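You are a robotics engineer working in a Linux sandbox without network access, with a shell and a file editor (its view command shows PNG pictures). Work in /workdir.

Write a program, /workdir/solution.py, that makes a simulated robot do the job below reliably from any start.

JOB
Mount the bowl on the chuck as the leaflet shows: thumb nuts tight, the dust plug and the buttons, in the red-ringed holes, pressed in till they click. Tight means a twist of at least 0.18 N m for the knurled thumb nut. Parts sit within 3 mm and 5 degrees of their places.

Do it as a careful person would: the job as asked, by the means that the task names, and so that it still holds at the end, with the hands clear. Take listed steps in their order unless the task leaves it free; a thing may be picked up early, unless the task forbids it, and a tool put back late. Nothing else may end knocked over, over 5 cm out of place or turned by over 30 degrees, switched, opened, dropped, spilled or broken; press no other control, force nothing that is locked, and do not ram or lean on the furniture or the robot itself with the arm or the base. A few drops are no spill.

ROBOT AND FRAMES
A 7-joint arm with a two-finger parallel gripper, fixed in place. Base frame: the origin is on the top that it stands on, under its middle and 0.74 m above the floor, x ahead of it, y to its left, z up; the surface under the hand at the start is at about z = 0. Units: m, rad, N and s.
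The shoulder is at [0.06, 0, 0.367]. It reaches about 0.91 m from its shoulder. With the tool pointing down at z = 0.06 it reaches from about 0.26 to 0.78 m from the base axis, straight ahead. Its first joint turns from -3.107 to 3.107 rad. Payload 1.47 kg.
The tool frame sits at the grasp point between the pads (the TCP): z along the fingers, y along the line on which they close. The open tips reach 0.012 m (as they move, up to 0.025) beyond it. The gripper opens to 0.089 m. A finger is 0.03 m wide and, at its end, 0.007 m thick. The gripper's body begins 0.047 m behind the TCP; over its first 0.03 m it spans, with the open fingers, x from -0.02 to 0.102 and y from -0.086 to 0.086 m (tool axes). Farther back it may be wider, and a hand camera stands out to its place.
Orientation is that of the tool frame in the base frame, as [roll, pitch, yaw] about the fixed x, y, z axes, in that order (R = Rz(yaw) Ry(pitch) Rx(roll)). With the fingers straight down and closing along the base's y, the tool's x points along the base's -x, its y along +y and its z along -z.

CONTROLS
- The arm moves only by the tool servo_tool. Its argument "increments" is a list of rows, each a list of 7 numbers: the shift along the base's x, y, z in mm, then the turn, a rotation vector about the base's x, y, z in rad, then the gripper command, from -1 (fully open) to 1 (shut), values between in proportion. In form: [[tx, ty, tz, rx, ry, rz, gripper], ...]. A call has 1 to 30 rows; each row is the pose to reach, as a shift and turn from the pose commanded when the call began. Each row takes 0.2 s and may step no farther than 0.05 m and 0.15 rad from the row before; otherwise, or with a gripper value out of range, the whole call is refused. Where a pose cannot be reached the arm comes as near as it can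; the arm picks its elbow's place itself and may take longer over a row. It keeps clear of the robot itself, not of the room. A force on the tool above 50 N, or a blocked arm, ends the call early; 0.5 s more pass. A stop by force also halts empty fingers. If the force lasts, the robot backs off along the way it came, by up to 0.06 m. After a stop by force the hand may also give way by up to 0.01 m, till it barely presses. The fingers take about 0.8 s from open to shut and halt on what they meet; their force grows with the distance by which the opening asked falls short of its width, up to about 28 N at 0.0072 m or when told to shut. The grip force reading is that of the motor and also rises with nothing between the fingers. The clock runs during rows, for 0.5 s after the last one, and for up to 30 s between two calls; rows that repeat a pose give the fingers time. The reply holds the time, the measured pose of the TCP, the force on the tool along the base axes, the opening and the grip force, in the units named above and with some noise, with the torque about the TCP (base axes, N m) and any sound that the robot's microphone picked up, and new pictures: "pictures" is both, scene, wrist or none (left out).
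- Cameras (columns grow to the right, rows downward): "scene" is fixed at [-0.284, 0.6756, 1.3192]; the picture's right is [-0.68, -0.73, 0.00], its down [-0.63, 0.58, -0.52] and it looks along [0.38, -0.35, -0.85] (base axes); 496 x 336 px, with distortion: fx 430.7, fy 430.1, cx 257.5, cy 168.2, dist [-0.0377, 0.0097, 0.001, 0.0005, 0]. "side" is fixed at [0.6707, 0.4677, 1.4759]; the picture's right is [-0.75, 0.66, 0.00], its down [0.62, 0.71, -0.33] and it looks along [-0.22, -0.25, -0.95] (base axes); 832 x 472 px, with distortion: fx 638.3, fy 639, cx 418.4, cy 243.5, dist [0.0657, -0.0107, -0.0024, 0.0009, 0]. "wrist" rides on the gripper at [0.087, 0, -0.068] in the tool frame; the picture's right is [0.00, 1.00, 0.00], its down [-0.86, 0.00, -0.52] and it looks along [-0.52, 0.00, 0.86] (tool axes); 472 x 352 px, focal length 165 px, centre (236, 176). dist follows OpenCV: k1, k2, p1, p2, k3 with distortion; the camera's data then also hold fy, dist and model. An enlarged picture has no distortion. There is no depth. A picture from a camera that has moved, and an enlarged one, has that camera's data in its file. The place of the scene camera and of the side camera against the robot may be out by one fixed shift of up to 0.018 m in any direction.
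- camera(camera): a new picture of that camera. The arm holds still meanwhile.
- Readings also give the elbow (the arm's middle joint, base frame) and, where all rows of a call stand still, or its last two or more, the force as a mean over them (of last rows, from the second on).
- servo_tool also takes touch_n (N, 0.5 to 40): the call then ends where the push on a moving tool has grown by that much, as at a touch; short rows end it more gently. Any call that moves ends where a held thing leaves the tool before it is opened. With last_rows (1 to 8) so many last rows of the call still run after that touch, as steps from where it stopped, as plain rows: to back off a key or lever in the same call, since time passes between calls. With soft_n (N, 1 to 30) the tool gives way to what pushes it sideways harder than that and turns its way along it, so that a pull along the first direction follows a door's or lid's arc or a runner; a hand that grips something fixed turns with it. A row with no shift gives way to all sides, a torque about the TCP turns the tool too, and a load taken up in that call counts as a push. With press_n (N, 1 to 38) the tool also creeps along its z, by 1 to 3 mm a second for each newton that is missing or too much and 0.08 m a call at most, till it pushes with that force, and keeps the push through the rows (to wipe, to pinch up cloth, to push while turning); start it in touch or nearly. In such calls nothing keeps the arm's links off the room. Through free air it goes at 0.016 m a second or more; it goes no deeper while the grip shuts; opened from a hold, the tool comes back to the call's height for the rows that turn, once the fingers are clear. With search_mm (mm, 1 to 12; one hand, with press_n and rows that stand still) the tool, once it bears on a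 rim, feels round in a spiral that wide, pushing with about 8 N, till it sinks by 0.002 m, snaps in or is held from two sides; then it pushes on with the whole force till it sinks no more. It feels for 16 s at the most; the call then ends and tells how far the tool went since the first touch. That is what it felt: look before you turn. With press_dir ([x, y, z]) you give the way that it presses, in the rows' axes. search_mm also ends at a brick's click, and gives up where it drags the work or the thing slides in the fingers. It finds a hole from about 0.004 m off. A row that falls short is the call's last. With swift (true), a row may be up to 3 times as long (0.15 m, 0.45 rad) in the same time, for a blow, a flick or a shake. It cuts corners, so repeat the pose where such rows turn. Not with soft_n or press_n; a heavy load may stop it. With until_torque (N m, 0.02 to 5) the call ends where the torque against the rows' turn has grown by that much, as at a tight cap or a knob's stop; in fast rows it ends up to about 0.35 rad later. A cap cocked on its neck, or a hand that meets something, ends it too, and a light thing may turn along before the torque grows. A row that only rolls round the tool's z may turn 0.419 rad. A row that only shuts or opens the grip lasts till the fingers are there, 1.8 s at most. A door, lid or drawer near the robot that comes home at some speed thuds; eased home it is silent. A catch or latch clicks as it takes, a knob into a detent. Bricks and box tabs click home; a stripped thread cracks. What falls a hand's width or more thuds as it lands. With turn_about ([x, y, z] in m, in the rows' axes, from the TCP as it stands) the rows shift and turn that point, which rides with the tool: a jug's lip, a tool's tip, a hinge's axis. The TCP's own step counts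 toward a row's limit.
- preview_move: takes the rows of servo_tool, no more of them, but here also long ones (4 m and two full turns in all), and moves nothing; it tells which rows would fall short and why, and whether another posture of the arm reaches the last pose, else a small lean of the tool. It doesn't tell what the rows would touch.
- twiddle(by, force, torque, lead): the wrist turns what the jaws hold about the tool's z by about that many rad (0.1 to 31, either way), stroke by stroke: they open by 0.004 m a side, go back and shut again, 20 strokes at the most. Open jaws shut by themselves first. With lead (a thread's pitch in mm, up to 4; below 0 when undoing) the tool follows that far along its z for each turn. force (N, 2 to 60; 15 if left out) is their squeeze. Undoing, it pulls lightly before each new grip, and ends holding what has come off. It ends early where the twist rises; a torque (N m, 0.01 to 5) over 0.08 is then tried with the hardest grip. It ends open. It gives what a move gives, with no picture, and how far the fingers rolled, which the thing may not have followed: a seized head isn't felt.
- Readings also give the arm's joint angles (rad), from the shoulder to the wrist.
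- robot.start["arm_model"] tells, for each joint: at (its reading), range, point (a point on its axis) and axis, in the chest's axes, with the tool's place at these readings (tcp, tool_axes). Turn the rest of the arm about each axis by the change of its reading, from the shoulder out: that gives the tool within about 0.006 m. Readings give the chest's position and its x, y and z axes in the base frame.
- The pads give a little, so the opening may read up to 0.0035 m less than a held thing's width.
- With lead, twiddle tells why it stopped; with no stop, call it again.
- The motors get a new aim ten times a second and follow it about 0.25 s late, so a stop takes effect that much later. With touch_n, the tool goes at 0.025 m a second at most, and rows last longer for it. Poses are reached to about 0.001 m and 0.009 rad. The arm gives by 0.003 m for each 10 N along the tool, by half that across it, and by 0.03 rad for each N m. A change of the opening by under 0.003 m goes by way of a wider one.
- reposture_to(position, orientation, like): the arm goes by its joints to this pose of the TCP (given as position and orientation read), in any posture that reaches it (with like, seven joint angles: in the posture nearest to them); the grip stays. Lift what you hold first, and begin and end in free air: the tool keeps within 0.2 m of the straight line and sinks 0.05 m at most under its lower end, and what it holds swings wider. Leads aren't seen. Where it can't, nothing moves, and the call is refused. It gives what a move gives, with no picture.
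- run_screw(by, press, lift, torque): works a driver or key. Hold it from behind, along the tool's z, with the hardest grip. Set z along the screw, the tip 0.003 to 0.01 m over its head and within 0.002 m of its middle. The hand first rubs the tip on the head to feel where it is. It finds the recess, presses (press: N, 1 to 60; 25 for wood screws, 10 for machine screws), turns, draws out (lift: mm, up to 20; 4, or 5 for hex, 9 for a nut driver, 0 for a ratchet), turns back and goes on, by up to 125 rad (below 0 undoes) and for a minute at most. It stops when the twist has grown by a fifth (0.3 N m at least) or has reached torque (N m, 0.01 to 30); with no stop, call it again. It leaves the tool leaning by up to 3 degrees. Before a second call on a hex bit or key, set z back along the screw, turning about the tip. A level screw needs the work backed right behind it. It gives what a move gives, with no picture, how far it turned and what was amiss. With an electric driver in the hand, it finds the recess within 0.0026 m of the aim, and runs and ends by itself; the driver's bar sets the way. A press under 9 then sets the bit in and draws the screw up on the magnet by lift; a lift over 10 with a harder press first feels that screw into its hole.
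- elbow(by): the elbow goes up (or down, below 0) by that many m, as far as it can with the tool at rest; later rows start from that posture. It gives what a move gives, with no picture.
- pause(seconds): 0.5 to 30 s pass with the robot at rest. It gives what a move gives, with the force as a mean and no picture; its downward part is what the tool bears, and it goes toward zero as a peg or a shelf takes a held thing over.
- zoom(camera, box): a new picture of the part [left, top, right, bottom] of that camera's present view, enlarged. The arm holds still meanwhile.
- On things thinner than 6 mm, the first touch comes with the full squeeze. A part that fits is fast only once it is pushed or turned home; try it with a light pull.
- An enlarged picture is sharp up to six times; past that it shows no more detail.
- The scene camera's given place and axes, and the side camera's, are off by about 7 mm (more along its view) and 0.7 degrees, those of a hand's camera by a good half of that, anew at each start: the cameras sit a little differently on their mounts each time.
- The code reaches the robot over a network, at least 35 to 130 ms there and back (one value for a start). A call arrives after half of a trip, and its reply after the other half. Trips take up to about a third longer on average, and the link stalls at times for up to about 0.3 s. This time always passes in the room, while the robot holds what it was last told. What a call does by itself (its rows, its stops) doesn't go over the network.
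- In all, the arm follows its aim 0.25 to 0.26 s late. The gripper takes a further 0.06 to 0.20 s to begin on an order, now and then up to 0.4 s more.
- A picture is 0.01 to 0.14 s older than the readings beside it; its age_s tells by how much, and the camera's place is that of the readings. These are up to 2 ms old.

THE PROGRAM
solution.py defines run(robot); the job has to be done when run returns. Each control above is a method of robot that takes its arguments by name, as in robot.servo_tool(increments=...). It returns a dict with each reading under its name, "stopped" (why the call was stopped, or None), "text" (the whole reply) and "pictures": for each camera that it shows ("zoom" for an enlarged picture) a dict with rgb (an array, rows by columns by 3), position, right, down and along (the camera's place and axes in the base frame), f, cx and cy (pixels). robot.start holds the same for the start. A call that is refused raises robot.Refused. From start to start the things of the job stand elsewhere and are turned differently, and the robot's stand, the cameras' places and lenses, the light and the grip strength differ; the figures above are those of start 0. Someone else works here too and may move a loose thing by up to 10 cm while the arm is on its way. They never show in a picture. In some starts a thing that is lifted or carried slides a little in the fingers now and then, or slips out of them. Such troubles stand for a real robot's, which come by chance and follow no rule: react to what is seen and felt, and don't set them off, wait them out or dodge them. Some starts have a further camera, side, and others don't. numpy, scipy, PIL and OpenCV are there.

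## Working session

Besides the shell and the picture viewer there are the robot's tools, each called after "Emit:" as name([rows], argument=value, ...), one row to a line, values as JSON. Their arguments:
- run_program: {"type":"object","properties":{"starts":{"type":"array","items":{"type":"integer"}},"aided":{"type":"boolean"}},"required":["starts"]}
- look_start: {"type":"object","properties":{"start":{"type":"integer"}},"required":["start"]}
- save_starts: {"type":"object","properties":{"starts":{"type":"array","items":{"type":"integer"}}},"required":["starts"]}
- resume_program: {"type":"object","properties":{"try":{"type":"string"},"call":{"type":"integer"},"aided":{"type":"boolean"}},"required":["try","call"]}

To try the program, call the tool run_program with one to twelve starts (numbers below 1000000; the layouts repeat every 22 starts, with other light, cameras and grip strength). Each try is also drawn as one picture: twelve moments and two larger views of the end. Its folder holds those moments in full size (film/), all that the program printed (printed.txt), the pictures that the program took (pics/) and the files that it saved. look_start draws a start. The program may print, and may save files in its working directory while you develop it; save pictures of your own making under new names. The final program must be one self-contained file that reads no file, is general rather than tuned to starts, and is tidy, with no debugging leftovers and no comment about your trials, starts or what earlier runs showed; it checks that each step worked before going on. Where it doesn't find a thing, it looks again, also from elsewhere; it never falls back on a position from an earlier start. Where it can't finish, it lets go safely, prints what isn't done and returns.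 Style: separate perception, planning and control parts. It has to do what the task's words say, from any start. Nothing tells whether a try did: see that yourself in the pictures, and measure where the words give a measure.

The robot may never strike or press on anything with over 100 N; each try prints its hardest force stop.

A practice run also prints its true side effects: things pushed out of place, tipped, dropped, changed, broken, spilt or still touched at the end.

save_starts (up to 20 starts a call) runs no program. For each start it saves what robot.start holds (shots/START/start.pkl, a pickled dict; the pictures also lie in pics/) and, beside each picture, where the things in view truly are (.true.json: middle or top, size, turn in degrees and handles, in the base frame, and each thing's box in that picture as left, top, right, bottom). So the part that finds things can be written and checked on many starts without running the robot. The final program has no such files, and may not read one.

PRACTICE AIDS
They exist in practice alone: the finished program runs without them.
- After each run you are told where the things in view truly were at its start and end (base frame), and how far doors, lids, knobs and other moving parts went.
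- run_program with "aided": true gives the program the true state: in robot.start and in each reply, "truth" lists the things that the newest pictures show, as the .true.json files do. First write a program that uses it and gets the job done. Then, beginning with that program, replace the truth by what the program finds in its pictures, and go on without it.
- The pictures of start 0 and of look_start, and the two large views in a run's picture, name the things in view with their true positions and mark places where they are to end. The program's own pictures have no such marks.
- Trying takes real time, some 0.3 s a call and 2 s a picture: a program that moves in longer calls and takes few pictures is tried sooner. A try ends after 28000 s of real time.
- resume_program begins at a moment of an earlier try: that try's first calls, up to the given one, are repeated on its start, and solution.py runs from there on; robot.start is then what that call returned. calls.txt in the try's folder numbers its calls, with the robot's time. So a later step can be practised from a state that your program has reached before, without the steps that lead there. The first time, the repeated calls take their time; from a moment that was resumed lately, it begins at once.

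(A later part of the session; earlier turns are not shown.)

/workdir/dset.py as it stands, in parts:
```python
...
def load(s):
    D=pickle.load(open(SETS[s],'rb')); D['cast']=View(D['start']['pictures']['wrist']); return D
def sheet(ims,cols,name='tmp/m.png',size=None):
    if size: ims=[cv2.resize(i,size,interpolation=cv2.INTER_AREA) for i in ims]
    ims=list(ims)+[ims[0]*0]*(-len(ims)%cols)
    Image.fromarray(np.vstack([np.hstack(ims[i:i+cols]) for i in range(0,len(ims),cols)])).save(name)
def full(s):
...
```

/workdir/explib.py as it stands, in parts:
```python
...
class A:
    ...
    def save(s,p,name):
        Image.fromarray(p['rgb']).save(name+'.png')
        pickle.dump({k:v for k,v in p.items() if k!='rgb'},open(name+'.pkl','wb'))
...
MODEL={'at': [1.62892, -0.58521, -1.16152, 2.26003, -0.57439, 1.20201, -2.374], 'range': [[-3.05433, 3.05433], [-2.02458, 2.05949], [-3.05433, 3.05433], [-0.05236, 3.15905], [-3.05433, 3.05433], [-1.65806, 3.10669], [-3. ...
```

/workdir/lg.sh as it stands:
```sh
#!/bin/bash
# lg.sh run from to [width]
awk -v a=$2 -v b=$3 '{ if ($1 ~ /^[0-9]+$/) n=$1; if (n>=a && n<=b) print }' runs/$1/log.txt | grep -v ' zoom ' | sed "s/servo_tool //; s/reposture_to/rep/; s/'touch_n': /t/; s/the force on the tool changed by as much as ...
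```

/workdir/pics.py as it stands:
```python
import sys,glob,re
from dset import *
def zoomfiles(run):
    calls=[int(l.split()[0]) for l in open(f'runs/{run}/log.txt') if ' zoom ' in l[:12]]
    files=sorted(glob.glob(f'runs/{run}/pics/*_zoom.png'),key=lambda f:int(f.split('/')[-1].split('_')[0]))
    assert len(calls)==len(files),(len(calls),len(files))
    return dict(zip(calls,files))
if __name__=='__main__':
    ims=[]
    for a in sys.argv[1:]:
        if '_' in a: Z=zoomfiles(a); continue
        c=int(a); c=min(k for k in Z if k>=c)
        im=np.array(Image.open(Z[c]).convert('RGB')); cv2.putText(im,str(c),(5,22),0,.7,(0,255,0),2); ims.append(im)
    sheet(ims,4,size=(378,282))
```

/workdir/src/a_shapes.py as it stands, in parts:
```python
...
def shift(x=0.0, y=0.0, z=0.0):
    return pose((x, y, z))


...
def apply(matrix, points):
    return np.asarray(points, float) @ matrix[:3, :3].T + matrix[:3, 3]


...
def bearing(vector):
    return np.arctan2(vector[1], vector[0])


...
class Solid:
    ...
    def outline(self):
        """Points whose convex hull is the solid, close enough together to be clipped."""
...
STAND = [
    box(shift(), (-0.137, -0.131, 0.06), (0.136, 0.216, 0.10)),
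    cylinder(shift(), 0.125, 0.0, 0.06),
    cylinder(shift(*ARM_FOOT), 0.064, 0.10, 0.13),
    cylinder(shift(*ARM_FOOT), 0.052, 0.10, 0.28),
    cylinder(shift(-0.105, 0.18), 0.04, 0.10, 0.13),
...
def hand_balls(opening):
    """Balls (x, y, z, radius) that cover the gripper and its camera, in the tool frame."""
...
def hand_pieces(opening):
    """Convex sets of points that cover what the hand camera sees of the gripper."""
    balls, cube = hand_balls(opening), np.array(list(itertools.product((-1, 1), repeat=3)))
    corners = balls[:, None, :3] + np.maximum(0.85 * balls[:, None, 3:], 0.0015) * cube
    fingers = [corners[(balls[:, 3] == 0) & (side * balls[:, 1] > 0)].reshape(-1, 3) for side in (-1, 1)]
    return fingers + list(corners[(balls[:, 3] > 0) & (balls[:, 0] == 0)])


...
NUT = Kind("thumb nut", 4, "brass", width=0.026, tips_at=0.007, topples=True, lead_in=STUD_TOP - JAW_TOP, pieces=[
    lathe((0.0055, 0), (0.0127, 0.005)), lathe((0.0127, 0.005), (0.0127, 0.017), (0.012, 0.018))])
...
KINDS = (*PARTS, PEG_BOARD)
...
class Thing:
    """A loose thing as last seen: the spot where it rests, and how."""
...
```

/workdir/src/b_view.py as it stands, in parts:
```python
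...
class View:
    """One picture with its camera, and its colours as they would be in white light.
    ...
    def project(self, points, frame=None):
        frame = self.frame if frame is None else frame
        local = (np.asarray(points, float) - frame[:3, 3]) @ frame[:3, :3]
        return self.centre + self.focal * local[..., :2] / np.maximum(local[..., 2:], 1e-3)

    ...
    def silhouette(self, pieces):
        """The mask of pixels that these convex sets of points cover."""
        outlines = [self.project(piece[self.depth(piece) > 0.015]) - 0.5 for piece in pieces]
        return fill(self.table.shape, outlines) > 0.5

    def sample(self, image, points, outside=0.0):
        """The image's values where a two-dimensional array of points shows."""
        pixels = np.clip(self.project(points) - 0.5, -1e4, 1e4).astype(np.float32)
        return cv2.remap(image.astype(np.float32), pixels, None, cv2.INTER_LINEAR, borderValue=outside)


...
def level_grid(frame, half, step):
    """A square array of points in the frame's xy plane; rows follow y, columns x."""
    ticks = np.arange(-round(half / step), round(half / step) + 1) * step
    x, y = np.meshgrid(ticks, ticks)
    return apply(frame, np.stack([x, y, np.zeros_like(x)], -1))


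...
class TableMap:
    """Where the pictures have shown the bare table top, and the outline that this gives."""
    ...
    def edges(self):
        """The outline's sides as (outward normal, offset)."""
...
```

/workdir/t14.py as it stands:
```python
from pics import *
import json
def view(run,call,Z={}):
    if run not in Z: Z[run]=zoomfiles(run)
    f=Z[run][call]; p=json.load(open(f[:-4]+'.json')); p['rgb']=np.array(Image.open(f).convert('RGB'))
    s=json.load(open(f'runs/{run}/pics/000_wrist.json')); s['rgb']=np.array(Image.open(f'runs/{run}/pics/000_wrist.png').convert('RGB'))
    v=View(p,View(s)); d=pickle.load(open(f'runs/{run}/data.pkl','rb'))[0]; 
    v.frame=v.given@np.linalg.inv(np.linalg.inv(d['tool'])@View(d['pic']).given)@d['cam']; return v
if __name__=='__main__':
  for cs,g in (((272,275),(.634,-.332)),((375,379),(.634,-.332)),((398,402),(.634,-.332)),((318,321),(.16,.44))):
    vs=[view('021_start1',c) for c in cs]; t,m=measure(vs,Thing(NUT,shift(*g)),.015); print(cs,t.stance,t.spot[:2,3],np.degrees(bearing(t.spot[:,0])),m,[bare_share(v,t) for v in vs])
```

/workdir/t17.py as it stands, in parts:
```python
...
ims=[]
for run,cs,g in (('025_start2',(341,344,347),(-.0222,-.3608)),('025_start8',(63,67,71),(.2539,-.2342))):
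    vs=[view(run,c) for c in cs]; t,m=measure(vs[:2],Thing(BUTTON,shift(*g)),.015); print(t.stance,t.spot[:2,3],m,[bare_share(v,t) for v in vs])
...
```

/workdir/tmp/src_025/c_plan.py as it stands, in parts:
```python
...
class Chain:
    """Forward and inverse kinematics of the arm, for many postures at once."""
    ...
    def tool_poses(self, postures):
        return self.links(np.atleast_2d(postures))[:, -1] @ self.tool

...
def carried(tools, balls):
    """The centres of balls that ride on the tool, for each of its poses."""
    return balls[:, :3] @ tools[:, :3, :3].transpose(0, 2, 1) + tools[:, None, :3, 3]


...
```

Emit:
run_program(starts=[3,5,8,9,13,15], aided=true)

```text
start 3: the program ran to its end; ended at 1134 s after 756 calls; force stops 2, the hardest at 50 N; side effects: none; picture: runs/026_start3/film.png
truly, at the start (base frame, m): bowl jaw middle [0.124, 0.266, 0.005], turned -33.0 degrees; bowl jaw middle [0.157, 0.489, 0.005], turned -171.0 degrees; bowl jaw middle [0.395, 0.338, 0.005], turned 30.0 degrees; bowl jaw middle [0.462, 0.566, 0.005], turned 128.0 degrees; upturned cherry bowl middle [0.535, -0.318, 0.035], turned -5.0 degrees; red dust plug middle [0.402, -0.126, 0.02], turned 25.0 degrees; knurled thumb nut middle [0.35, -0.272, 0.009], turned 42.0 degrees; rubber button middle [0.334, -0.357, 0.015], turned -179.0 degrees; knurled thumb nut middle [0.536, -0.013, 0.009], turned -108.0 degrees; rubber button middle [0.294, -0.417, 0.015], turned 134.0 degrees; rubber button middle [0.493, -0.145, 0.015], turned 124.0 degrees; knurled thumb nut middle [0.411, -0.268, 0.009], turned -133.0 degrees; rubber button middle [0.486, 0.06, 0.015], turned 127.0 degrees; knurled thumb nut middle [0.614, -0.156, 0.009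], turned 139.0 degrees; rubber button middle [0.37, -0.362, 0.015], turned 77.0 degrees; peg board middle [0.235, -0.23, 0.009], turned -90.0 degrees
truly, at the end (base frame, m): bowl jaw middle [0.124, 0.266, 0.005], turned -33.0 degrees; bowl jaw middle [0.157, 0.489, 0.005], turned -171.0 degrees; bowl jaw middle [0.395, 0.338, 0.005], turned 30.0 degrees; bowl jaw middle [0.462, 0.566, 0.005], turned 128.0 degrees; upturned cherry bowl middle [0.535, -0.318, 0.035], turned -5.0 degrees; red dust plug middle [0.144, -0.445, 0.013], turned -7.0 degrees; knurled thumb nut middle [0.35, -0.272, 0.009], turned 42.0 degrees; rubber button middle [0.48, 0.22, 0.015], turned -11.0 degrees; rubber button middle [0.123, -0.207, 0.015], turned 110.0 degrees; knurled thumb nut middle [0.536, -0.013, 0.009], turned -108.0 degrees; rubber button middle [0.294, -0.417, 0.015], turned 134.0 degrees; rubber button middle [0.493, -0.145, 0.015], turned 124.0 degrees; knurled thumb nut middle [0.031, -0.465, 0.009], turned 17.0 degrees; rubber button middle [0.486, 0.06, 0.015], turned 127.0 degrees; knurled thumb nut middle [0.614, -0.156, 0.009], turned 139.0 degrees; rubber button middle [0.08, -0.216, 0.015], turned 82.0 degrees
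[275] setback: the thumb nut cannot be reached thumb nut lying [ 0.1133 -0.4728]
[442] setback: the thumb nut is not where it was thumb nut lying [ 0.   -0.44]
[751] done
calls 752 real 1062s cpu 87s

start 5: the program ran to its end; ended at 1205 s after 770 calls; force stops 0; side effects: none; picture: runs/026_start5/film.png
truly, at the start (base frame, m): bowl jaw middle [0.241, 0.138, 0.005], turned -11.0 degrees; bowl jaw middle [0.096, 0.382, 0.005], turned 169.0 degrees; bowl jaw middle [0.453, 0.144, 0.005], turned 58.0 degrees; bowl jaw middle [0.382, 0.377, 0.005], turned -66.0 degrees; upturned cherry bowl middle [0.42, -0.37, 0.035], turned -90.0 degrees; red dust plug middle [0.107, -0.404, 0.02], turned -78.0 degrees; knurled thumb nut middle [0.507, -0.137, 0.009], turned -44.0 degrees; rubber button middle [0.486, -0.206, 0.015], turned 3.0 degrees; rubber button middle [0.229, -0.529, 0.015], turned -92.0 degrees; knurled thumb nut middle [0.371, -0.489, 0.009], turned -119.0 degrees; rubber button middle [0.5, -0.078, 0.015], turned -50.0 degrees; rubber button middle [0.436, -0.191, 0.015], turned -9.0 degrees; knurled thumb nut middle [0.454, -0.145, 0.009], turned -116.0 degrees; rubber button middle [0.312, -0.306, 0.009], turned -79.0 degrees; rubber button middle [0.277, -0.162, 0.009], turned -7.0 degrees; knurled thumb nut middle [0.554, -0.192, 0.009], turned -63.0 degrees
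truly, at the end (base frame, m): bowl jaw middle [0.241, 0.138, 0.005], turned -11.0 degrees; bowl jaw middle [0.096, 0.382, 0.005], turned 169.0 degrees; bowl jaw middle [0.453, 0.144, 0.005], turned 58.0 degrees; bowl jaw middle [0.382, 0.377, 0.005], turned -66.0 degrees; upturned cherry bowl middle [0.42, -0.37, 0.035], turned -90.0 degrees; red dust plug middle [0.1, -0.48, 0.02], turned 107.0 degrees; knurled thumb nut middle [0.031, -0.382, 0.013], turned -121.0 degrees; rubber button middle [0.486, -0.206, 0.015], turned 3.0 degrees; rubber button middle [0.229, -0.529, 0.015], turned -92.0 degrees; knurled thumb nut middle [0.371, -0.489, 0.009], turned -119.0 degrees; rubber button middle [0.229, 0.426, 0.015], turned 151.0 degrees; rubber button middle [0.436, -0.191, 0.015], turned -9.0 degrees; knurled thumb nut middle [-0.01, -0.508, 0.012], turned 37.0 degrees; rubber button middle [0.312, -0.306, 0.009], turned -79.0 degrees; rubber button middle [0.277, -0.162, 0.009], turned -7.0 degrees; knurled thumb nut middle [0.554, -0.192, 0.009], turned -63.0 degrees
[87] setback: the fingers did not close on the thumb nut as they should thumb nut lying [ 0.0168 -0.4313]
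[450] setback: the thumb nut is not where it was thumb nut lying [ 0.02 -0.5 ]
[765] done
calls 766 real 1078s cpu 84s

start 8: the program ran to its end; ended at 1237 s after 789 calls; force stops 0; side effects: none; picture: runs/026_start8/film.png
truly, at the start (base frame, m): bowl jaw middle [0.282, 0.153, 0.005], turned 19.0 degrees; bowl jaw middle [0.211, 0.422, 0.005], turned 143.0 degrees; bowl jaw middle [0.473, 0.136, 0.005], turned -77.0 degrees; bowl jaw middle [0.42, 0.34, 0.005], turned 102.0 degrees; upturned cherry bowl middle [0.47, -0.488, 0.035], turned -46.0 degrees; red dust plug middle [0.225, -0.549, 0.02], turned -68.0 degrees; knurled thumb nut middle [0.479, -0.138, 0.009], turned -122.0 degrees; rubber button middle [0.254, -0.234, 0.015], turned 76.0 degrees; rubber button middle [0.35, -0.221, 0.015], turned 165.0 degrees; knurled thumb nut middle [0.329, -0.47, 0.009], turned 172.0 degrees; rubber button middle [0.595, -0.225, 0.015], turned -78.0 degrees; rubber button middle [0.105, -0.192, 0.015], turned -33.0 degrees; knurled thumb nut middle [0.637, -0.28, 0.009], turned 170.0 degrees; rubber button middle [0.589, -0.333, 0.015], turned 156.0 degrees; rubber button middle [0.062, -0.447, 0.015], turned 16.0 degrees; knurled thumb nut middle [0.55, -0.085, 0.009], turned 11.0 degrees
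truly, at the end (base frame, m): bowl jaw middle [0.282, 0.153, 0.005], turned 19.0 degrees; bowl jaw middle [0.211, 0.422, 0.005], turned 143.0 degrees; bowl jaw middle [0.473, 0.136, 0.005], turned -77.0 degrees; bowl jaw middle [0.42, 0.34, 0.005], turned 102.0 degrees; upturned cherry bowl middle [0.47, -0.488, 0.035], turned -46.0 degrees; red dust plug middle [-0.044, -0.542, 0.013], turned -104.0 degrees; knurled thumb nut middle [0.404, -0.313, 0.013], turned -29.0 degrees; rubber button middle [0.254, -0.234, 0.015], turned 76.0 degrees; rubber button middle [0.35, -0.221, 0.015], turned 165.0 degrees; knurled thumb nut middle [0.329, -0.47, 0.009], turned 172.0 degrees; rubber button middle [0.595, -0.225, 0.015], turned -78.0 degrees; rubber button middle [0.105, -0.192, 0.015], turned -33.0 degrees; knurled thumb nut middle [0.637, -0.28, 0.009], turned 170.0 degrees; rubber button middle [0.589, -0.333, 0.015], turned 156.0 degrees; rubber button middle [0.016, -0.45, 0.009], turned 151.0 degrees; knurled thumb nut middle [0.55, -0.085, 0.009], turned 11.0 degrees
[364] setback: the thumb nut is not where it was thumb nut lying [ 0.4  -0.32]
[786] done
calls 787 real 1123s cpu 87s

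start 9: the program ran to its end; ended at 1134 s after 781 calls; force stops 0; side effects: none; picture: runs/026_start9/film.png
truly, at the start (base frame, m): bowl jaw middle [0.248, 0.172, 0.005], turned 8.0 degrees; bowl jaw middle [0.182, 0.315, 0.005], turned -172.0 degrees; bowl jaw middle [0.442, 0.118, 0.005], turned 62.0 degrees; bowl jaw middle [0.438, 0.304, 0.005], turned -30.0 degrees; upturned cherry bowl middle [0.524, -0.518, 0.035], turned 75.0 degrees; red dust plug middle [0.512, -0.183, 0.02], turned 163.0 degrees; knurled thumb nut middle [0.135, -0.407, 0.009], turned -112.0 degrees; rubber button middle [0.019, -0.481, 0.015], turned 175.0 degrees; rubber button middle [0.202, -0.583, 0.015], turned 126.0 degrees; knurled thumb nut middle [0.52, -0.079, 0.009], turned 98.0 degrees; rubber button middle [0.129, -0.554, 0.015], turned 32.0 degrees; rubber button middle [0.132, -0.228, 0.015], turned 167.0 degrees; knurled thumb nut middle [0.496, -0.389, 0.009], turned 115.0 degrees; rubber button middle [0.562, -0.291, 0.015], turned -91.0 degrees; rubber button middle [0.317, -0.224, 0.009], turned 175.0 degrees; knurled thumb nut middle [0.59, -0.223, 0.009], turned -31.0 degrees
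truly, at the end (base frame, m): bowl jaw middle [0.248, 0.172, 0.005], turned 8.0 degrees; bowl jaw middle [0.182, 0.315, 0.005], turned -172.0 degrees; bowl jaw middle [0.442, 0.118, 0.005], turned 62.0 degrees; bowl jaw middle [0.438, 0.304, 0.005], turned -30.0 degrees; upturned cherry bowl middle [0.524, -0.518, 0.035], turned 75.0 degrees; red dust plug middle [0.021, 0.44, 0.02], turned -112.0 degrees; knurled thumb nut middle [0.408, -0.334, 0.012], turned -72.0 degrees; rubber button middle [0.08, -0.461, 0.015], turned 80.0 degrees; rubber button middle [0.202, -0.583, 0.015], turned 126.0 degrees; knurled thumb nut middle [0.473, -0.274, 0.009], turned 105.0 degrees; rubber button middle [0.129, -0.554, 0.015], turned 32.0 degrees; rubber button middle [0.132, -0.228, 0.015], turned 167.0 degrees; knurled thumb nut middle [0.021, -0.359, 0.009], turned 45.0 degrees; rubber button middle [0.562, -0.291, 0.015], turned -91.0 degrees; rubber button middle [0.317, -0.224, 0.009], turned 175.0 degrees; knurled thumb nut middle [0.59, -0.223, 0.009], turned -31.0 degrees
[492] setback: the thumb nut is not in the fingers thumb nut upright [ 0.0199 -0.3607]
[654] setback: the dust plug is not where it was dust plug upright [0.08 0.44]
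[778] done
calls 779 real 1055s cpu 81s

start 13: the program ran to its end; ended at 1141 s after 739 calls; force stops 0; side effects: none; picture: runs/026_start13/film.png
truly, at the start (base frame, m): bowl jaw middle [0.19, 0.21, 0.005], turned 2.0 degrees; bowl jaw middle [0.208, 0.517, 0.005], turned -146.0 degrees; bowl jaw middle [0.391, 0.311, 0.005], turned -2.0 degrees; bowl jaw middle [0.42, 0.526, 0.005], turned 54.0 degrees; upturned cherry bowl middle [0.507, -0.343, 0.035], turned 7.0 degrees; red dust plug middle [0.444, -0.125, 0.02], turned -139.0 degrees; knurled thumb nut middle [0.425, -0.073, 0.009], turned -44.0 degrees; rubber button middle [0.266, -0.12, 0.015], turned -87.0 degrees; rubber button middle [0.221, -0.393, 0.015], turned -132.0 degrees; knurled thumb nut middle [0.469, 0.004, 0.009], turned 97.0 degrees; rubber button middle [0.377, -0.174, 0.015], turned 168.0 degrees; rubber button middle [0.157, -0.381, 0.015], turned -5.0 degrees; knurled thumb nut middle [0.532, 0.048, 0.009], turned 105.0 degrees; rubber button middle [0.456, -0.189, 0.015], turned -84.0 degrees; rubber button middle [0.26, -0.231, 0.015], turned -116.0 degrees; knurled thumb nut middle [0.459, 0.117, 0.009], turned 61.0 degrees
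truly, at the end (base frame, m): bowl jaw middle [0.19, 0.21, 0.005], turned 2.0 degrees; bowl jaw middle [0.208, 0.517, 0.005], turned -146.0 degrees; bowl jaw middle [0.391, 0.311, 0.005], turned -2.0 degrees; bowl jaw middle [0.42, 0.526, 0.005], turned 54.0 degrees; upturned cherry bowl middle [0.507, -0.343, 0.035], turned 7.0 degrees; red dust plug middle [0.541, -0.1, 0.02], turned -96.0 degrees; knurled thumb nut middle [0.425, -0.073, 0.009], turned -44.0 degrees; rubber button middle [0.266, -0.12, 0.015], turned -87.0 degrees; rubber button middle [0.221, -0.393, 0.015], turned -132.0 degrees; knurled thumb nut middle [0.469, 0.004, 0.009], turned 97.0 degrees; rubber button middle [0.377, -0.174, 0.015], turned 168.0 degrees; rubber button middle [0.157, -0.381, 0.015], turned -5.0 degrees; knurled thumb nut middle [0.013, -0.441, 0.013], turned -86.0 degrees; rubber button middle [0.338, -0.436, 0.009], turned -173.0 degrees; knurled thumb nut middle [0.459, 0.117, 0.009], turned 61.0 degrees; rubber button middle [0.156, -0.418, 0.015], turned -129.0 degrees
[214] setback: the thumb nut is not where it was thumb nut lying [ 0.04 -0.44]
[436] setback: the thumb nut is not where it was thumb nut lying [ 0.02 -0.44]
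[737] done
calls 738 real 1051s cpu 84s

start 15: the program ran to its end; ended at 1163 s after 767 calls; force stops 0; side effects: none; picture: runs/026_start15/film.png
truly, at the start (base frame, m): bowl jaw middle [0.287, 0.179, 0.005], turned -36.0 degrees; bowl jaw middle [0.251, 0.46, 0.005], turned -67.0 degrees; bowl jaw middle [0.466, 0.159, 0.005], turned -111.0 degrees; bowl jaw middle [0.45, 0.43, 0.005], turned 95.0 degrees; upturned cherry bowl middle [0.567, -0.402, 0.035], turned -5.0 degrees; red dust plug middle [0.363, -0.523, 0.02], turned -74.0 degrees; knurled thumb nut middle [0.525, -0.154, 0.009], turned 66.0 degrees; rubber button middle [0.265, -0.523, 0.015], turned 146.0 degrees; rubber button middle [0.451, -0.173, 0.015], turned 161.0 degrees; knurled thumb nut middle [0.364, -0.401, 0.009], turned 94.0 degrees; rubber button middle [0.359, -0.16, 0.015], turned -52.0 degrees; rubber button middle [0.411, -0.32, 0.015], turned -68.0 degrees; knurled thumb nut middle [0.423, -0.379, 0.009], turned -98.0 degrees; rubber button middle [0.459, 0.01, 0.015], turned -99.0 degrees; rubber button middle [0.481, -0.055, 0.015], turned 24.0 degrees; knurled thumb nut middle [0.563, -0.098, 0.009], turned 15.0 degrees
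truly, at the end (base frame, m): bowl jaw middle [0.287, 0.179, 0.005], turned -36.0 degrees; bowl jaw middle [0.251, 0.46, 0.005], turned -67.0 degrees; bowl jaw middle [0.466, 0.159, 0.005], turned -111.0 degrees; bowl jaw middle [0.45, 0.43, 0.005], turned 95.0 degrees; upturned cherry bowl middle [0.567, -0.402, 0.035], turned -5.0 degrees; red dust plug middle [0.379, -0.542, 0.013], turned -2.0 degrees; knurled thumb nut middle [0.04, -0.579, 0.009], turned 111.0 degrees; rubber button middle [0.265, -0.523, 0.015], turned 146.0 degrees; rubber button middle [0.451, -0.173, 0.015], turned 161.0 degrees; knurled thumb nut middle [0.057, -0.458, 0.013], turned -62.0 degrees; rubber button middle [0.411, -0.32, 0.015], turned -68.0 degrees; knurled thumb nut middle [0.423, -0.379, 0.009], turned -98.0 degrees; rubber button middle [0.459, 0.01, 0.015], turned -99.0 degrees; rubber button middle [0.481, -0.055, 0.015], turned 24.0 degrees; knurled thumb nut middle [0.563, -0.098, 0.009], turned 15.0 degrees; rubber button middle [0.116, -0.255, 0.015], turned -29.0 degrees
[262] setback: the fingers did not close on the thumb nut as they should thumb nut upright [-0.0014 -0.4398]
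[657] setback: the dust plug is not where it was dust plug upright [ 0.38 -0.5 ]
[762] done
calls 763 real 1095s cpu 94s
```

```bash
cd /workdir && cat > t21.py <<'E'
from dset import *
class L: pass
KIND={k.name:k for k in KINDS}
def mkview(d):
    l=L(); l.cast,l.level=d['cast'],d['level']; v=View(d['pic'],l); v.frame=d['tool']@d['cam']
    v.hidden=v.silhouette([apply(d['tool'],p) for p in hand_pieces(d['opening'])]+[x.outline() for x in STAND]); v.call=d['call']; return v
def measures(pat,kind=None):
    for f in sorted(glob.glob(f'runs/{pat}/data.pkl')):
        for d in pickle.load(open(f,'rb')):
            if d['tag']=='measure' and kind in (None,d['kind']):
                d['run']=f.split('/')[1]; yield d
if __name__=='__main__':
    C=collections.defaultdict(collections.Counter)
    for d in measures(sys.argv[1]):
        t=d['true']; C[d['kind'],t and 5*round(t['tilt']/5)][d['found'][0]]+=1
    for k in sorted(C,key=str): print(k,dict(C[k]))
E
python t21.py '026*'; grep -n -E 'N, |force on the tool (rose|exceeded|passed)|above' runs/026_start3/log.txt | cut -c1-250 | head; grep -E -B3 -A2 ' F \[[^]]*[2-9][0-9]\.' runs/026_start3/log.txt | cut -c1-230 | head -30
```

```text
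('button', 0) {'upright': 10}
('button', 180) {'inverted': 3}
('button', 85) {'lying': 7}
('button', None) {'upright': 2, 'lying': 1, 'inverted': 1}
('dust plug', 0) {'upright': 11}
('dust plug', 90) {'lying': 11}
('thumb nut', 0) {'upright': 73}
('thumb nut', 180) {'inverted': 18, 'upright': 1}
('thumb nut', 45) {'upright': 1}
('thumb nut', 90) {'lying': 34}
327:269 385s reposture_to [-1.79  0.55  0.32  1.91 -0.1   0.97  0.39] -> [0.1123, -0.4742, 0.1491] F [0.4, -0.2, 0.3] M [-0.06, 0.01, 0.01] w 42.3 g0 the force on the tool passed its limit at 50 N (the readings are from after {'stops so far': '1, the
329:271 388s reposture_to [-1.07  0.59 -0.48  1.89  0.4   1.02  0.04] -> [0.149, -0.4722, 0.125] F [0.4, -0.6, -0.3] M [-0.04, 0.01, 0.01] w 42.3 g0 the force on the tool passed its limit at 50 N (the readings are from after {'stops so far': '2, the 
== take thumb nut lying [ 0.1133 -0.4728]
265 379s servo_tool (1, [0.0, 0.0, 0.0], 0.06, {}) -> [0.1519, -0.4709, 0.1695] F [0.03, -0.09, 0.0] M [-0.02, 0.0, -0.01] w 42.3 g0  
266 381s reposture_to [-1.53  0.53  0.03  1.91  0.08  0.97  0.26] -> [0.1198, -0.476, 0.1276] F [8.3, 19.7, 6.7] M [-2.04, 0.61, 0.87] w 42.3 g0  
267 382s reposture_to [-1.32  0.54 -0.2   1.9   0.22  0.98  0.16] -> [0.1184, -0.4762, 0.1268] F [8.1, 20.4, 7.7] M [-2.16, 0.56, 0.71] w 42.3 g0  
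268 384s reposture_to [-1.68  0.2   0.22  2.1  -0.05  0.97  0.03] -> [0.1093, -0.4579, 0.2205] F [0.6, 0.0, 0.8] M [-0.03, 0.03, -0.01] w 42.3 g0  
269 385s reposture_to [-1.79  0.55  0.32  1.91 -0.1   0.97  0.39] -> [0.1123, -0.4742, 0.1491] F [0.4, -0.2, 0.3] M [-0.06, 0.01, 0.01] w 42.3 g0 the force on the tool passed its limit at 50 N (the readings are from after {'stops 
--
272 390s reposture_to [-1.77  0.38  0.34  2.02 -0.13  1.02  0.18] -> [0.1147, -0.455, 0.1733] F [0.2, 0.1, -0.1] M [0.03, 0.01, -0.01] w 42.3 g0  {'stops so far': '2, the hardest at 50 N'}
273 391s reposture_to [-2.02  0.62  0.58  1.9  -0.28  0.99  0.52] -> [0.1184, -0.4763, 0.1276] F [6.4, 18.8, 6.4] M [-2.08, 0.51, 0.5] w 42.3 g0  {'stops so far': '2, the hardest at 50 N'}
274 393s reposture_to [-0.94  0.42 -0.38  1.93  0.48  1.1   0.06] -> [0.2496, -0.4467, 0.1857] F [0.4, 0.3, 1.2] M [-0.04, -0.03, 0.02] w 42.3 g0  {'stops so far': '2, the hardest at 50 N'}
275 394s reposture_to [-0.83  0.69 -0.76  1.88  0.6   1.1  -0.09] -> [0.1192, -0.4747, 0.1232] F [12.4, 22.6, 4.5] M [-1.8, 0.77, 1.33] w 42.3 g0  {'stops so far': '2, the hardest at 50 N'}
   no way
!! setback: the thumb nut cannot be reached thumb nut lying [ 0.1133 -0.4728]
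276 395s servo_tool (1, [0.0, 0.0, 6.8], 0.06, {}) -> [0.1175, -0.4735, 0.127] F [10.7, 20.3, -0.6] M [-1.02, 0.48, 1.07] w 42.3 g0  {'stops so far': '2, the hardest at 50 N'}
== make_room 
277 399s servo_tool (2, [0.0, 0.0, 0.0], 1.0, {}) -> [0.1174, -0.4735, 0.127] F [9.51, 19.77, -1.55] M [-0.85, 0.61, 0.93] w 0.2 g22  {'stops so far': '2, the hardest at 50 N'}
```

```bash
cd /workdir && ./lg.sh 026_start3 255 290 150; python pics.py 026_start3 258 261 263 282 ; python - <<'E'
from PIL import Image
import glob
fs=sorted(glob.glob('/workdir/runs/026_start3/film/*')); print(fs)
a=Image.open('/workdir/tmp/m.png'); b=[Image.open(f).convert('RGB') for f in sorted(glob.glob('/workdir/runs/026_start3/pics/000_*.png'))]
W=Image.new('RGB',(1512,282+480)); W.paste(a,(0,0)); x=0
for i in b: W.paste(i,(x,282)); x+=i.size[0]
W.save('/workdir/tmp/m.png')
E
```

```text
255 368s (7,[0.0,0.0,70.0],-0.12) -> [0.1196,-0.4395,0.1299] F [0.5,0.9,-0.4] w 50.2 g0  
256 370s rep [-1.27 -0.03 -0.    2.41 -0.    0.77  1.25] -> [0.1834,-0.3942,0.2227] F [0.2,-0.5,-0.1] w 50.2 g0  
257 371s (1,[0.0,0.0,0.0],-1.0) -> [0.1833,-0.3939,0.2223] F [0.07,-0.13,0.15] w 89.0 g0  
== inspect thumb nut upright [ 0.114  -0.4707]
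259 373s rep [-1.34  0.22 -0.    2.47  0.    0.45  0.76] -> [0.1548,-0.4004,0.1211] F [0.4,0.0,-0.5] w 89.0 g0  
262 377s rep [-1.38  0.27 -0.    2.2   0.    0.67 -1.38] -> [0.1517,-0.471,0.1697] F [-0.5,-0.4,0.3] w 89.0 g0  
   measured lying 0.91 head -104 true tilt 90 err [-0.6 -0.6 -0.3]
== take thumb nut lying [ 0.1133 -0.4728]
265 379s (1,[0.0,0.0,0.0],0.06) -> [0.1519,-0.4709,0.1695] F [0.03,-0.09,0.0] w 42.3 g0  
266 381s rep [-1.53  0.53  0.03  1.91  0.08  0.97  0.26] -> [0.1198,-0.476,0.1276] F [8.3,19.7,6.7] w 42.3 g0  
267 382s rep [-1.32  0.54 -0.2   1.9   0.22  0.98  0.16] -> [0.1184,-0.4762,0.1268] F [8.1,20.4,7.7] w 42.3 g0  
268 384s rep [-1.68  0.2   0.22  2.1  -0.05  0.97  0.03] -> [0.1093,-0.4579,0.2205] F [0.6,0.0,0.8] w 42.3 g0  
269 385s rep [-1.79  0.55  0.32  1.91 -0.1   0.97  0.39] -> [0.1123,-0.4742,0.1491] F [0.4,-0.2,0.3] w 42.3 g0 the force on the tool passed its limit 
270 387s rep [-0.76  0.52 -0.14  1.81  0.24  1.07  0.25] -> [0.4012,-0.3757,0.1578] F [0.3,0.0,0.5] w 42.3 g0  {'stops so far': '1,the hardest at 50 N
271 388s rep [-1.07  0.59 -0.48  1.89  0.4   1.02  0.04] -> [0.149,-0.4722,0.125] F [0.4,-0.6,-0.3] w 42.3 g0 the force on the tool passed its limit a
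272 390s rep [-1.77  0.38  0.34  2.02 -0.13  1.02  0.18] -> [0.1147,-0.455,0.1733] F [0.2,0.1,-0.1] w 42.3 g0  {'stops so far': '2,the hardest at 50 N
273 391s rep [-2.02  0.62  0.58  1.9  -0.28  0.99  0.52] -> [0.1184,-0.4763,0.1276] F [6.4,18.8,6.4] w 42.3 g0  {'stops so far': '2,the hardest at 50 
274 393s rep [-0.94  0.42 -0.38  1.93  0.48  1.1   0.06] -> [0.2496,-0.4467,0.1857] F [0.4,0.3,1.2] w 42.3 g0  {'stops so far': '2,the hardest at 50 N
275 394s rep [-0.83  0.69 -0.76  1.88  0.6   1.1  -0.09] -> [0.1192,-0.4747,0.1232] F [12.4,22.6,4.5] w 42.3 g0  {'stops so far': '2,the hardest at 50
   no way
!! setback: the thumb nut cannot be reached thumb nut lying [ 0.1133 -0.4728]
276 395s (1,[0.0,0.0,6.8],0.06) -> [0.1175,-0.4735,0.127] F [10.7,20.3,-0.6] w 42.3 g0  {'stops so far': '2,the hardest at 50 N'}
== make_room 
277 399s (2,[0.0,0.0,0.0],1.0) -> [0.1174,-0.4735,0.127] F [9.51,19.77,-1.55] w 0.2 g22  {'stops so far': '2,the hardest at 50 N'}
278 400s rep [-0.78  0.59 -0.79  1.91  0.51  1.12 -0.06] -> [0.1162,-0.4738,0.16] F [0.0,2.7,1.3] w 0.2 g23  {'stops so far': '2,the hardest at 50 N'}
279 401s rep [-1.41  0.32 -0.    2.16  0.    0.66  0.68] -> [0.1383,-0.4831,0.1602] F [-0.1,0.9,0.4] w 0.2 g23  {'stops so far': '2,the hardest at 50 
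280 402s rep [-1.41  0.4  -0.    2.17  0.    0.57  0.68] -> [0.1378,-0.4826,0.1245] F [0.1,0.6,0.5] w 0.2 g22  {'stops so far': '2,the hardest at 50 N
   shove [ 0.1381 -0.4823  0.0269] [ 0.1035 -0.4623  0.0269] cost 0.4
281 405s (2,[0.0,-0.0,-57.5],1.0,{t5}) -> [0.1406,-0.4811,0.0669] F [-1.3,0.0,-0.2] w 0.2 g23  {'stops so far': '2,the hardest at 50 N'}
282 407s (9,[0.0,0.0,-40.0],1.0,{t3}) -> [0.1382,-0.4821,0.0265] F [-0.2,0.4,0.0] w 0.2 g23  {'stops so far': '2,the hardest at 50 N'}
283 411s (14,[-34.6,20.0,0.0],1.0,{t8}) -> [0.1034,-0.4628,0.0267] F [-0.1,-0.1,0.7] w 0.2 g22  {'stops so far': '2,the hardest at 50 N'}
284 412s (6,[0.0,0.0,40.0],1.0) -> [0.1029,-0.4624,0.0671] F [-0.4,0.5,0.3] w 0.2 g22  {'stops so far': '2,the hardest at 50 N'}
285 414s (6,[0.0,0.0,57.3],1.0) -> [0.1031,-0.4609,0.1242] F [0.1,0.3,0.2] w 0.2 g22  {'stops so far': '2,the hardest at 50 N'}
286 416s rep [-1.3   0.06 -0.    2.3  -0.    0.78  1.21] -> [0.177,-0.4271,0.2227] F [0.4,0.3,-0.6] w 0.2 g22  {'stops so far': '2,the hardest at 50 N
287 418s (1,[0.0,0.0,0.0],-1.0) -> [0.1768,-0.4272,0.2224] F [0.08,-0.2,0.01] w 88.9 g0  {'stops so far': '2,the hardest at 50 N'}
== inspect thumb nut upright [ 0.0774 -0.4539]
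289 419s rep [-1.37  0.23 -0.    2.46  0.    0.46  1.14] -> [0.1429,-0.4063,0.1218] F [0.3,-0.1,-0.2] w 88.9 g0  {'stops so far': '2,the hardest at 50
['/workdir/runs/026_start3/film/00_0s.png', '/workdir/runs/026_start3/film/01_42s.png', '/workdir/runs/026_start3/film/02_93s.png', '/workdir/runs/026_start3/film/03_133s.png', '/workdir/runs/026_start3/film/04_188s.png', '/workdir/runs/026_start3/film/05_266s.png', '/workdir/runs/026_start3/film/06_411s.png', '/workdir/runs/026_start3/film/07_567s.png', '/workdir/runs/026_start3/film/08_701s.png', '/workdir/runs/026_start3/film/09_820s.png', '/workdir/runs/026_start3/film/10_1010s.png', '/workdir/runs/026_start3/film/11_1134s.png']
```

View /workdir/tmp/m.png

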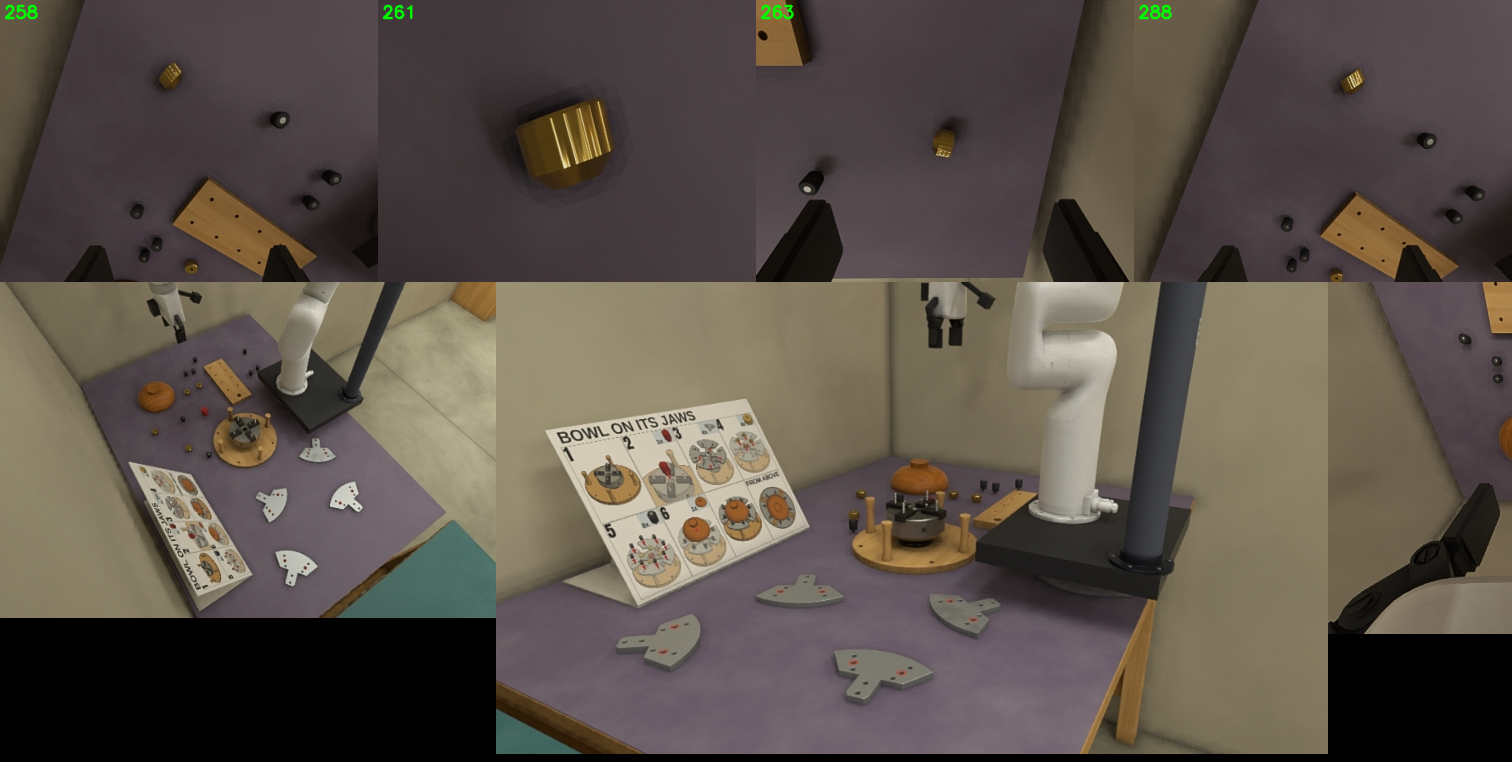

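```bash
cd /workdir && cat > t22.py <<'E'
from t14 import *
from explib import MODEL
def startviews(run):
    out=[]
    for f in sorted(glob.glob(f'runs/{run}/pics/000_*.png')):
        p=json.load(open(f[:-4]+'.json')); p['rgb']=np.array(Image.open(f).convert('RGB')); out.append(View(p))
    return out
def survey(run):
    Z=zoomfiles(run); cs=sorted(Z); pairs=[c for c in cs if c<45 and (c+1 in Z or c-1 in Z)]
    return [view(run,c) for c in pairs]
if __name__=='__main__':
    run='026_start3'; S=survey(run); F=startviews(run)
    for name,vs in (('all',F+S),('hand',S),('fixed',F)):
        tm=TableMap(vs); print(name,[(n.round(2),round(o,3)) for n,o in tm.edges()])
    for c in (258,263,288):
        v=view(run,c); P=level_grid(shift(.1,-.5),.15,.001); t=v.sample(v.table,P)>.5; print(c,[P[t[:,j],j][:,1].min().round(3) for j in (100,150,200) if t[:,j].any()])
    D=load(0); ch=Chain(D['start'])
    q=np.array([-1.53,0.53,0.03,1.91,0.08,0.97,0.26]); T=ch.tool_poses(q)[0]; print(T.round(3)); b=hand_balls(.042); c=carried(T[None],b)[0]; i=(c[:,1]-b[:,3]).argmin(); print(b[i],c[i],c[i,1]-b[i,3])
E
python t22.py; grep -E '^26[67] |^273 |^275 ' runs/026_start3/log.txt | cut -c1-200; python - <<'E'
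from PIL import Image
im=Image.open('/workdir/runs/026_start3/pics/000_side.png').crop((400,0,540,80)).resize((1120,640),Image.LANCZOS); im.save('/workdir/tmp/m.png')
E
```

```text
266 381s reposture_to [-1.53  0.53  0.03  1.91  0.08  0.97  0.26] -> [0.1198, -0.476, 0.1276] F [8.3, 19.7, 6.7] M [-2.04, 0.61, 0.87] w 42.3 g0  
267 382s reposture_to [-1.32  0.54 -0.2   1.9   0.22  0.98  0.16] -> [0.1184, -0.4762, 0.1268] F [8.1, 20.4, 7.7] M [-2.16, 0.56, 0.71] w 42.3 g0  
273 391s reposture_to [-2.02  0.62  0.58  1.9  -0.28  0.99  0.52] -> [0.1184, -0.4763, 0.1276] F [6.4, 18.8, 6.4] M [-2.08, 0.51, 0.5] w 42.3 g0  {'stops so far': '2, the hardest at 50 N'}
275 394s reposture_to [-0.83  0.69 -0.76  1.88  0.6   1.1  -0.09] -> [0.1192, -0.4747, 0.1232] F [12.4, 22.6, 4.5] M [-1.8, 0.77, 1.33] w 42.3 g0  {'stops so far': '2, the hardest at 50 N'}Traceback (most recent call last):
  File "/workdir/t22.py", line 12, in <module>
    run='026_start3'; S=survey(run); F=startviews(run)
                        ~~~~~~^^^^^
  File "/workdir/t22.py", line 10, in survey
    return [view(run,c) for c in pairs]
            ~~~~^^^^^^^
  File "/workdir/t14.py", line 8, in view
    v.frame=v.given@np.linalg.inv(np.linalg.inv(d['tool'])@View(d['pic']).given)@d['cam']; return v
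                                                ~^^^^^^^^
KeyError: 'tool'
```

```bash
cd /workdir && cat > t14.py <<'E'
from pics import *
import json
def view(run,call,Z={},K={}):
    if run not in Z:
        Z[run]=zoomfiles(run); d=pickle.load(open(f'runs/{run}/data.pkl','rb'))[0]; d=d['recs'][0] if 'recs' in d else d
        s=json.load(open(f'runs/{run}/pics/000_wrist.json')); s['rgb']=np.array(Image.open(f'runs/{run}/pics/000_wrist.png').convert('RGB'))
        K[run]=View(s),np.linalg.inv(np.linalg.inv(d['tool'])@View(d['pic']).given)@d['cam']
    f=Z[run][call]; p=json.load(open(f[:-4]+'.json')); p['rgb']=np.array(Image.open(f).convert('RGB'))
    v=View(p,K[run][0]); v.frame=v.given@K[run][1]; return v
E
python t22.py
```

```text
all [(array([0., 1.]), np.float64(0.72)), (array([-1.,  0.]), np.float64(0.13)), (array([ 0., -1.]), np.float64(0.625)), (array([1., 0.]), np.float64(0.8))]
hand [(array([0., 1.]), np.float64(0.72)), (array([-1.,  0.]), np.float64(0.105)), (array([ 0., -1.]), np.float64(0.58)), (array([1., 0.]), np.float64(0.79))]
fixed [(array([-1.,  0.]), np.float64(0.13)), (array([ 0., -1.]), np.float64(0.625)), (array([1., 0.]), np.float64(0.8)), (array([0., 1.]), np.float64(0.715))]
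258 [np.float64(-0.492), np.float64(-0.562), np.float64(-0.579)]
263 [np.float64(-0.581), np.float64(-0.58), np.float64(-0.58)]
288 [np.float64(-0.536), np.float64(-0.579), np.float64(-0.579)]
[[-0.234 -0.97   0.063  0.109]
 [-0.932  0.242  0.268 -0.48 ]
 [-0.275  0.004 -0.961  0.124]
 [ 0.     0.     0.     1.   ]]
[ 0.094 -0.011 -0.08   0.014] [ 0.0923 -0.5914  0.175 ] -0.6054487646367236
```

View /workdir/tmp/m.png

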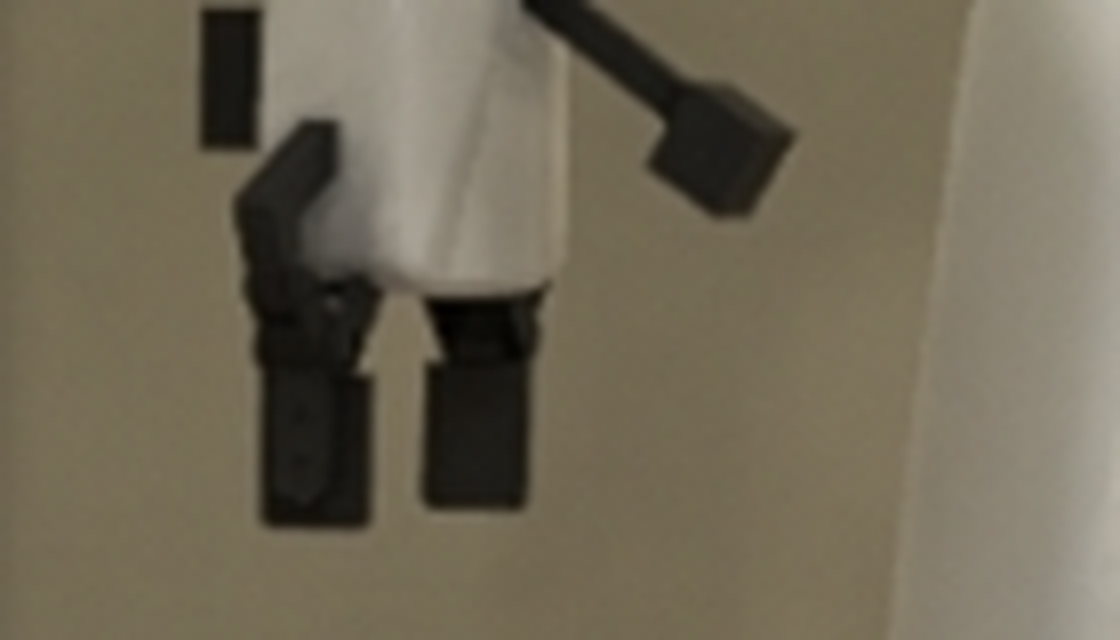

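```bash
cd /workdir && cat > t23.py <<'E'
from t22 import *
def show(tm): return np.array([o for n,o in sorted(tm.edges(),key=lambda e:round(np.degrees(bearing(e[0]))/90)%4)]).round(3), round(float(np.degrees(bearing(tm.edges()[0][0]))+45)%90-45,1)
for s in sorted(SETS):
    D=full(s); print(s,'hand',*show(TableMap(D['S']+D['V'])),'fixed',*show(TableMap(D['fixed'])),len(D['fixed']))
for run in ('025_start8','026_start9','026_start13','026_start15','025_start3'):
    print(run,'hand',*show(TableMap(survey(run))),'fixed',*show(TableMap(startviews(run))))
E
python t23.py
```

```text
0 hand [0.79  0.72  0.105 0.58 ] 0.0 fixed [0.78  0.735 0.125 0.56 ] 0.0 2
1 hand [0.79  0.57  0.105 0.73 ] 0.0 fixed [0.815 0.58  0.105 0.735] 0.0 2
2 hand [0.74  0.47  0.155 0.83 ] 0.0 fixed [0.728 0.485 0.177 0.838] -0.3 2
4 hand [0.785 0.72  0.105 0.58 ] 0.0 fixed [0.795 0.72  0.105 0.58 ] 0.0 2
5 hand [0.79 0.62 0.11 0.68] 0.0 fixed [0.775 0.63  0.12  0.68 ] 0.0 2
6 hand [0.79 0.82 0.11 0.48] 0.0 fixed [0.785 0.825 0.11  0.48 ] 0.0 2
7 hand [0.79  0.72  0.105 0.58 ] 0.0 fixed [0.78  0.735 0.145 0.58 ] 0.0 2
10 hand [0.88  0.79  0.285 0.105] 0.0 fixed [0.87  0.794 0.441 0.092] -0.3 2
12 hand [0.619 0.788 0.106 0.679] 45.0 fixed [0.633 0.785 0.127 0.675] 45.0 2
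14 hand [0.976 0.787 0.276 0.115] 0.3 fixed [1.005 0.795 0.315 0.125] 0.0 2
16 hand [0.74  0.62  0.155 0.68 ] 0.0 fixed [0.745 0.63  0.165 0.69 ] 0.0 2
025_start8 hand [0.785 0.57  0.11  0.73 ] 0.0 fixed [0.8   0.57  0.125 0.775] 0.0
026_start9 hand [0.79  0.57  0.105 0.73 ] 0.0 fixed [0.8   0.57  0.115 0.74 ] 0.0
026_start13 hand [0.785 0.72  0.11  0.58 ] 0.0 fixed [0.8   0.72  0.105 0.585] 0.0
026_start15 hand [0.79  0.62  0.105 0.68 ] 0.0 fixed [0.788 0.623 0.124 0.736] -0.5
025_start3 hand [0.79  0.72  0.105 0.58 ] 0.0 fixed [0.8   0.715 0.13  0.625] 0.0
```

```bash
cd /workdir && cat > t24.py <<'E'
from t21 import *
ims=[]; n=collections.Counter()
def crop(v,t,txt):
    im=cv2.getRectSubPix(np.clip(v.rgb*1.3,0,255).astype(np.uint8),(170,170),tuple(map(float,v.project(t.middle)))); im=cv2.resize(im,(189,189)); cv2.putText(im,txt,(2,12),0,.45,(0,255,0)); return im
for d in measures('026*','thumb nut'):
    tl=d['true']['tilt']; st=d['found'][0]; odd=(tl>170 and st!='inverted') or 10<tl<80
    if odd or (tl>170 and n['i']<9) or (tl==0 and n['u']<9 and hash(d['recs'][0]['call'])%5==0):
        n['i' if tl>170 else 'u']+=not odd
        t=Thing(NUT,d['found'][1],st); ims.append((0 if odd else 1 if tl else 2,[crop(mkview(r),t,'%s %d %d %s'%(d['run'][9:],r['call'],tl,st[:3])) for r in d['recs']]))
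        if odd: print(d['true'])
sheet([i for _,p in sorted(ims,key=lambda x:x[0]) for i in p],8)
E
python t24.py; for r in runs/026*; do grep -E 'measured|dropped|setback' $r/log.txt | awk '/dropped/{printf "D "} /setback/{printf "! "} /measured/{printf "%s%s ", substr($2,1,1), $8}'; echo; done
```

```text
{'name': 'knurled thumb nut', 'centre': [-0.012, -0.449, 0.012], 'size': [0.026, 0.026, 0.018], 'yaw': 29.0, 'tilt': 45, 'foot_top_z': [-0.004, 0.028]}
{'name': 'knurled thumb nut', 'centre': [0.058, -0.603, 0.009], 'size': [0.026, 0.026, 0.018], 'yaw': 118.0, 'tilt': 180, 'foot_top_z': [0.0, 0.018]}
u0 D u0 D l90 u0 D l90 u0 D i180 ! u0 D u0 D u0 D l90 u0 D u0 D l90 u0 D i180 ! u45 D u0 D u0 D i180 u0 D l90 u0 D l90 u0 D l87 u0 D i180 
u0 D l90 u0 D l90 u0 D l90 u0 D l90 u0 ! u0 D i180 l90 u0 D u0 D u0 D u0 D u0 D u0 D u180 D u0 D i180 l90 u0 D l90 l90 ! u D l u D i 
u0 D l90 u0 D l90 u0 D i180 l90 u0 D u0 D l90 ! l90 u0 D i180 l90 u0 D i180 ! u0 D u0 D l90 u0 D u0 D u0 D u0 D l90 u0 D u0 D l87 u0 D l87 
u0 D l90 ! u0 D i180 l90 u0 D u0 D u0 D i180 l90 u0 D u0 D i180 l90 u0 D i180 ! l90 u0 D u0 D u0 D u0 D u0 D l90 u0 D l90 u0 D i180 l87 u0 D 
u0 D i180 l90 u0 D l90 u0 D l90 u0 D i180 l90 u0 D i180 ! u0 D u0 D i180 l90 u0 D u0 D u0 D u0 D i180 u0 D l90 u0 D l90 u0 D i180 l87 u0 D 
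u0 D l90 u0 D u0 D l90 u0 D u0 D l90 u0 D u0 D l90 u0 D l90 u0 D l90 u0 D i180 l90 u0 ! u0 D u0 D u0 D u0 D l90 ! l90 u0 D l87 u0 D l87 
```

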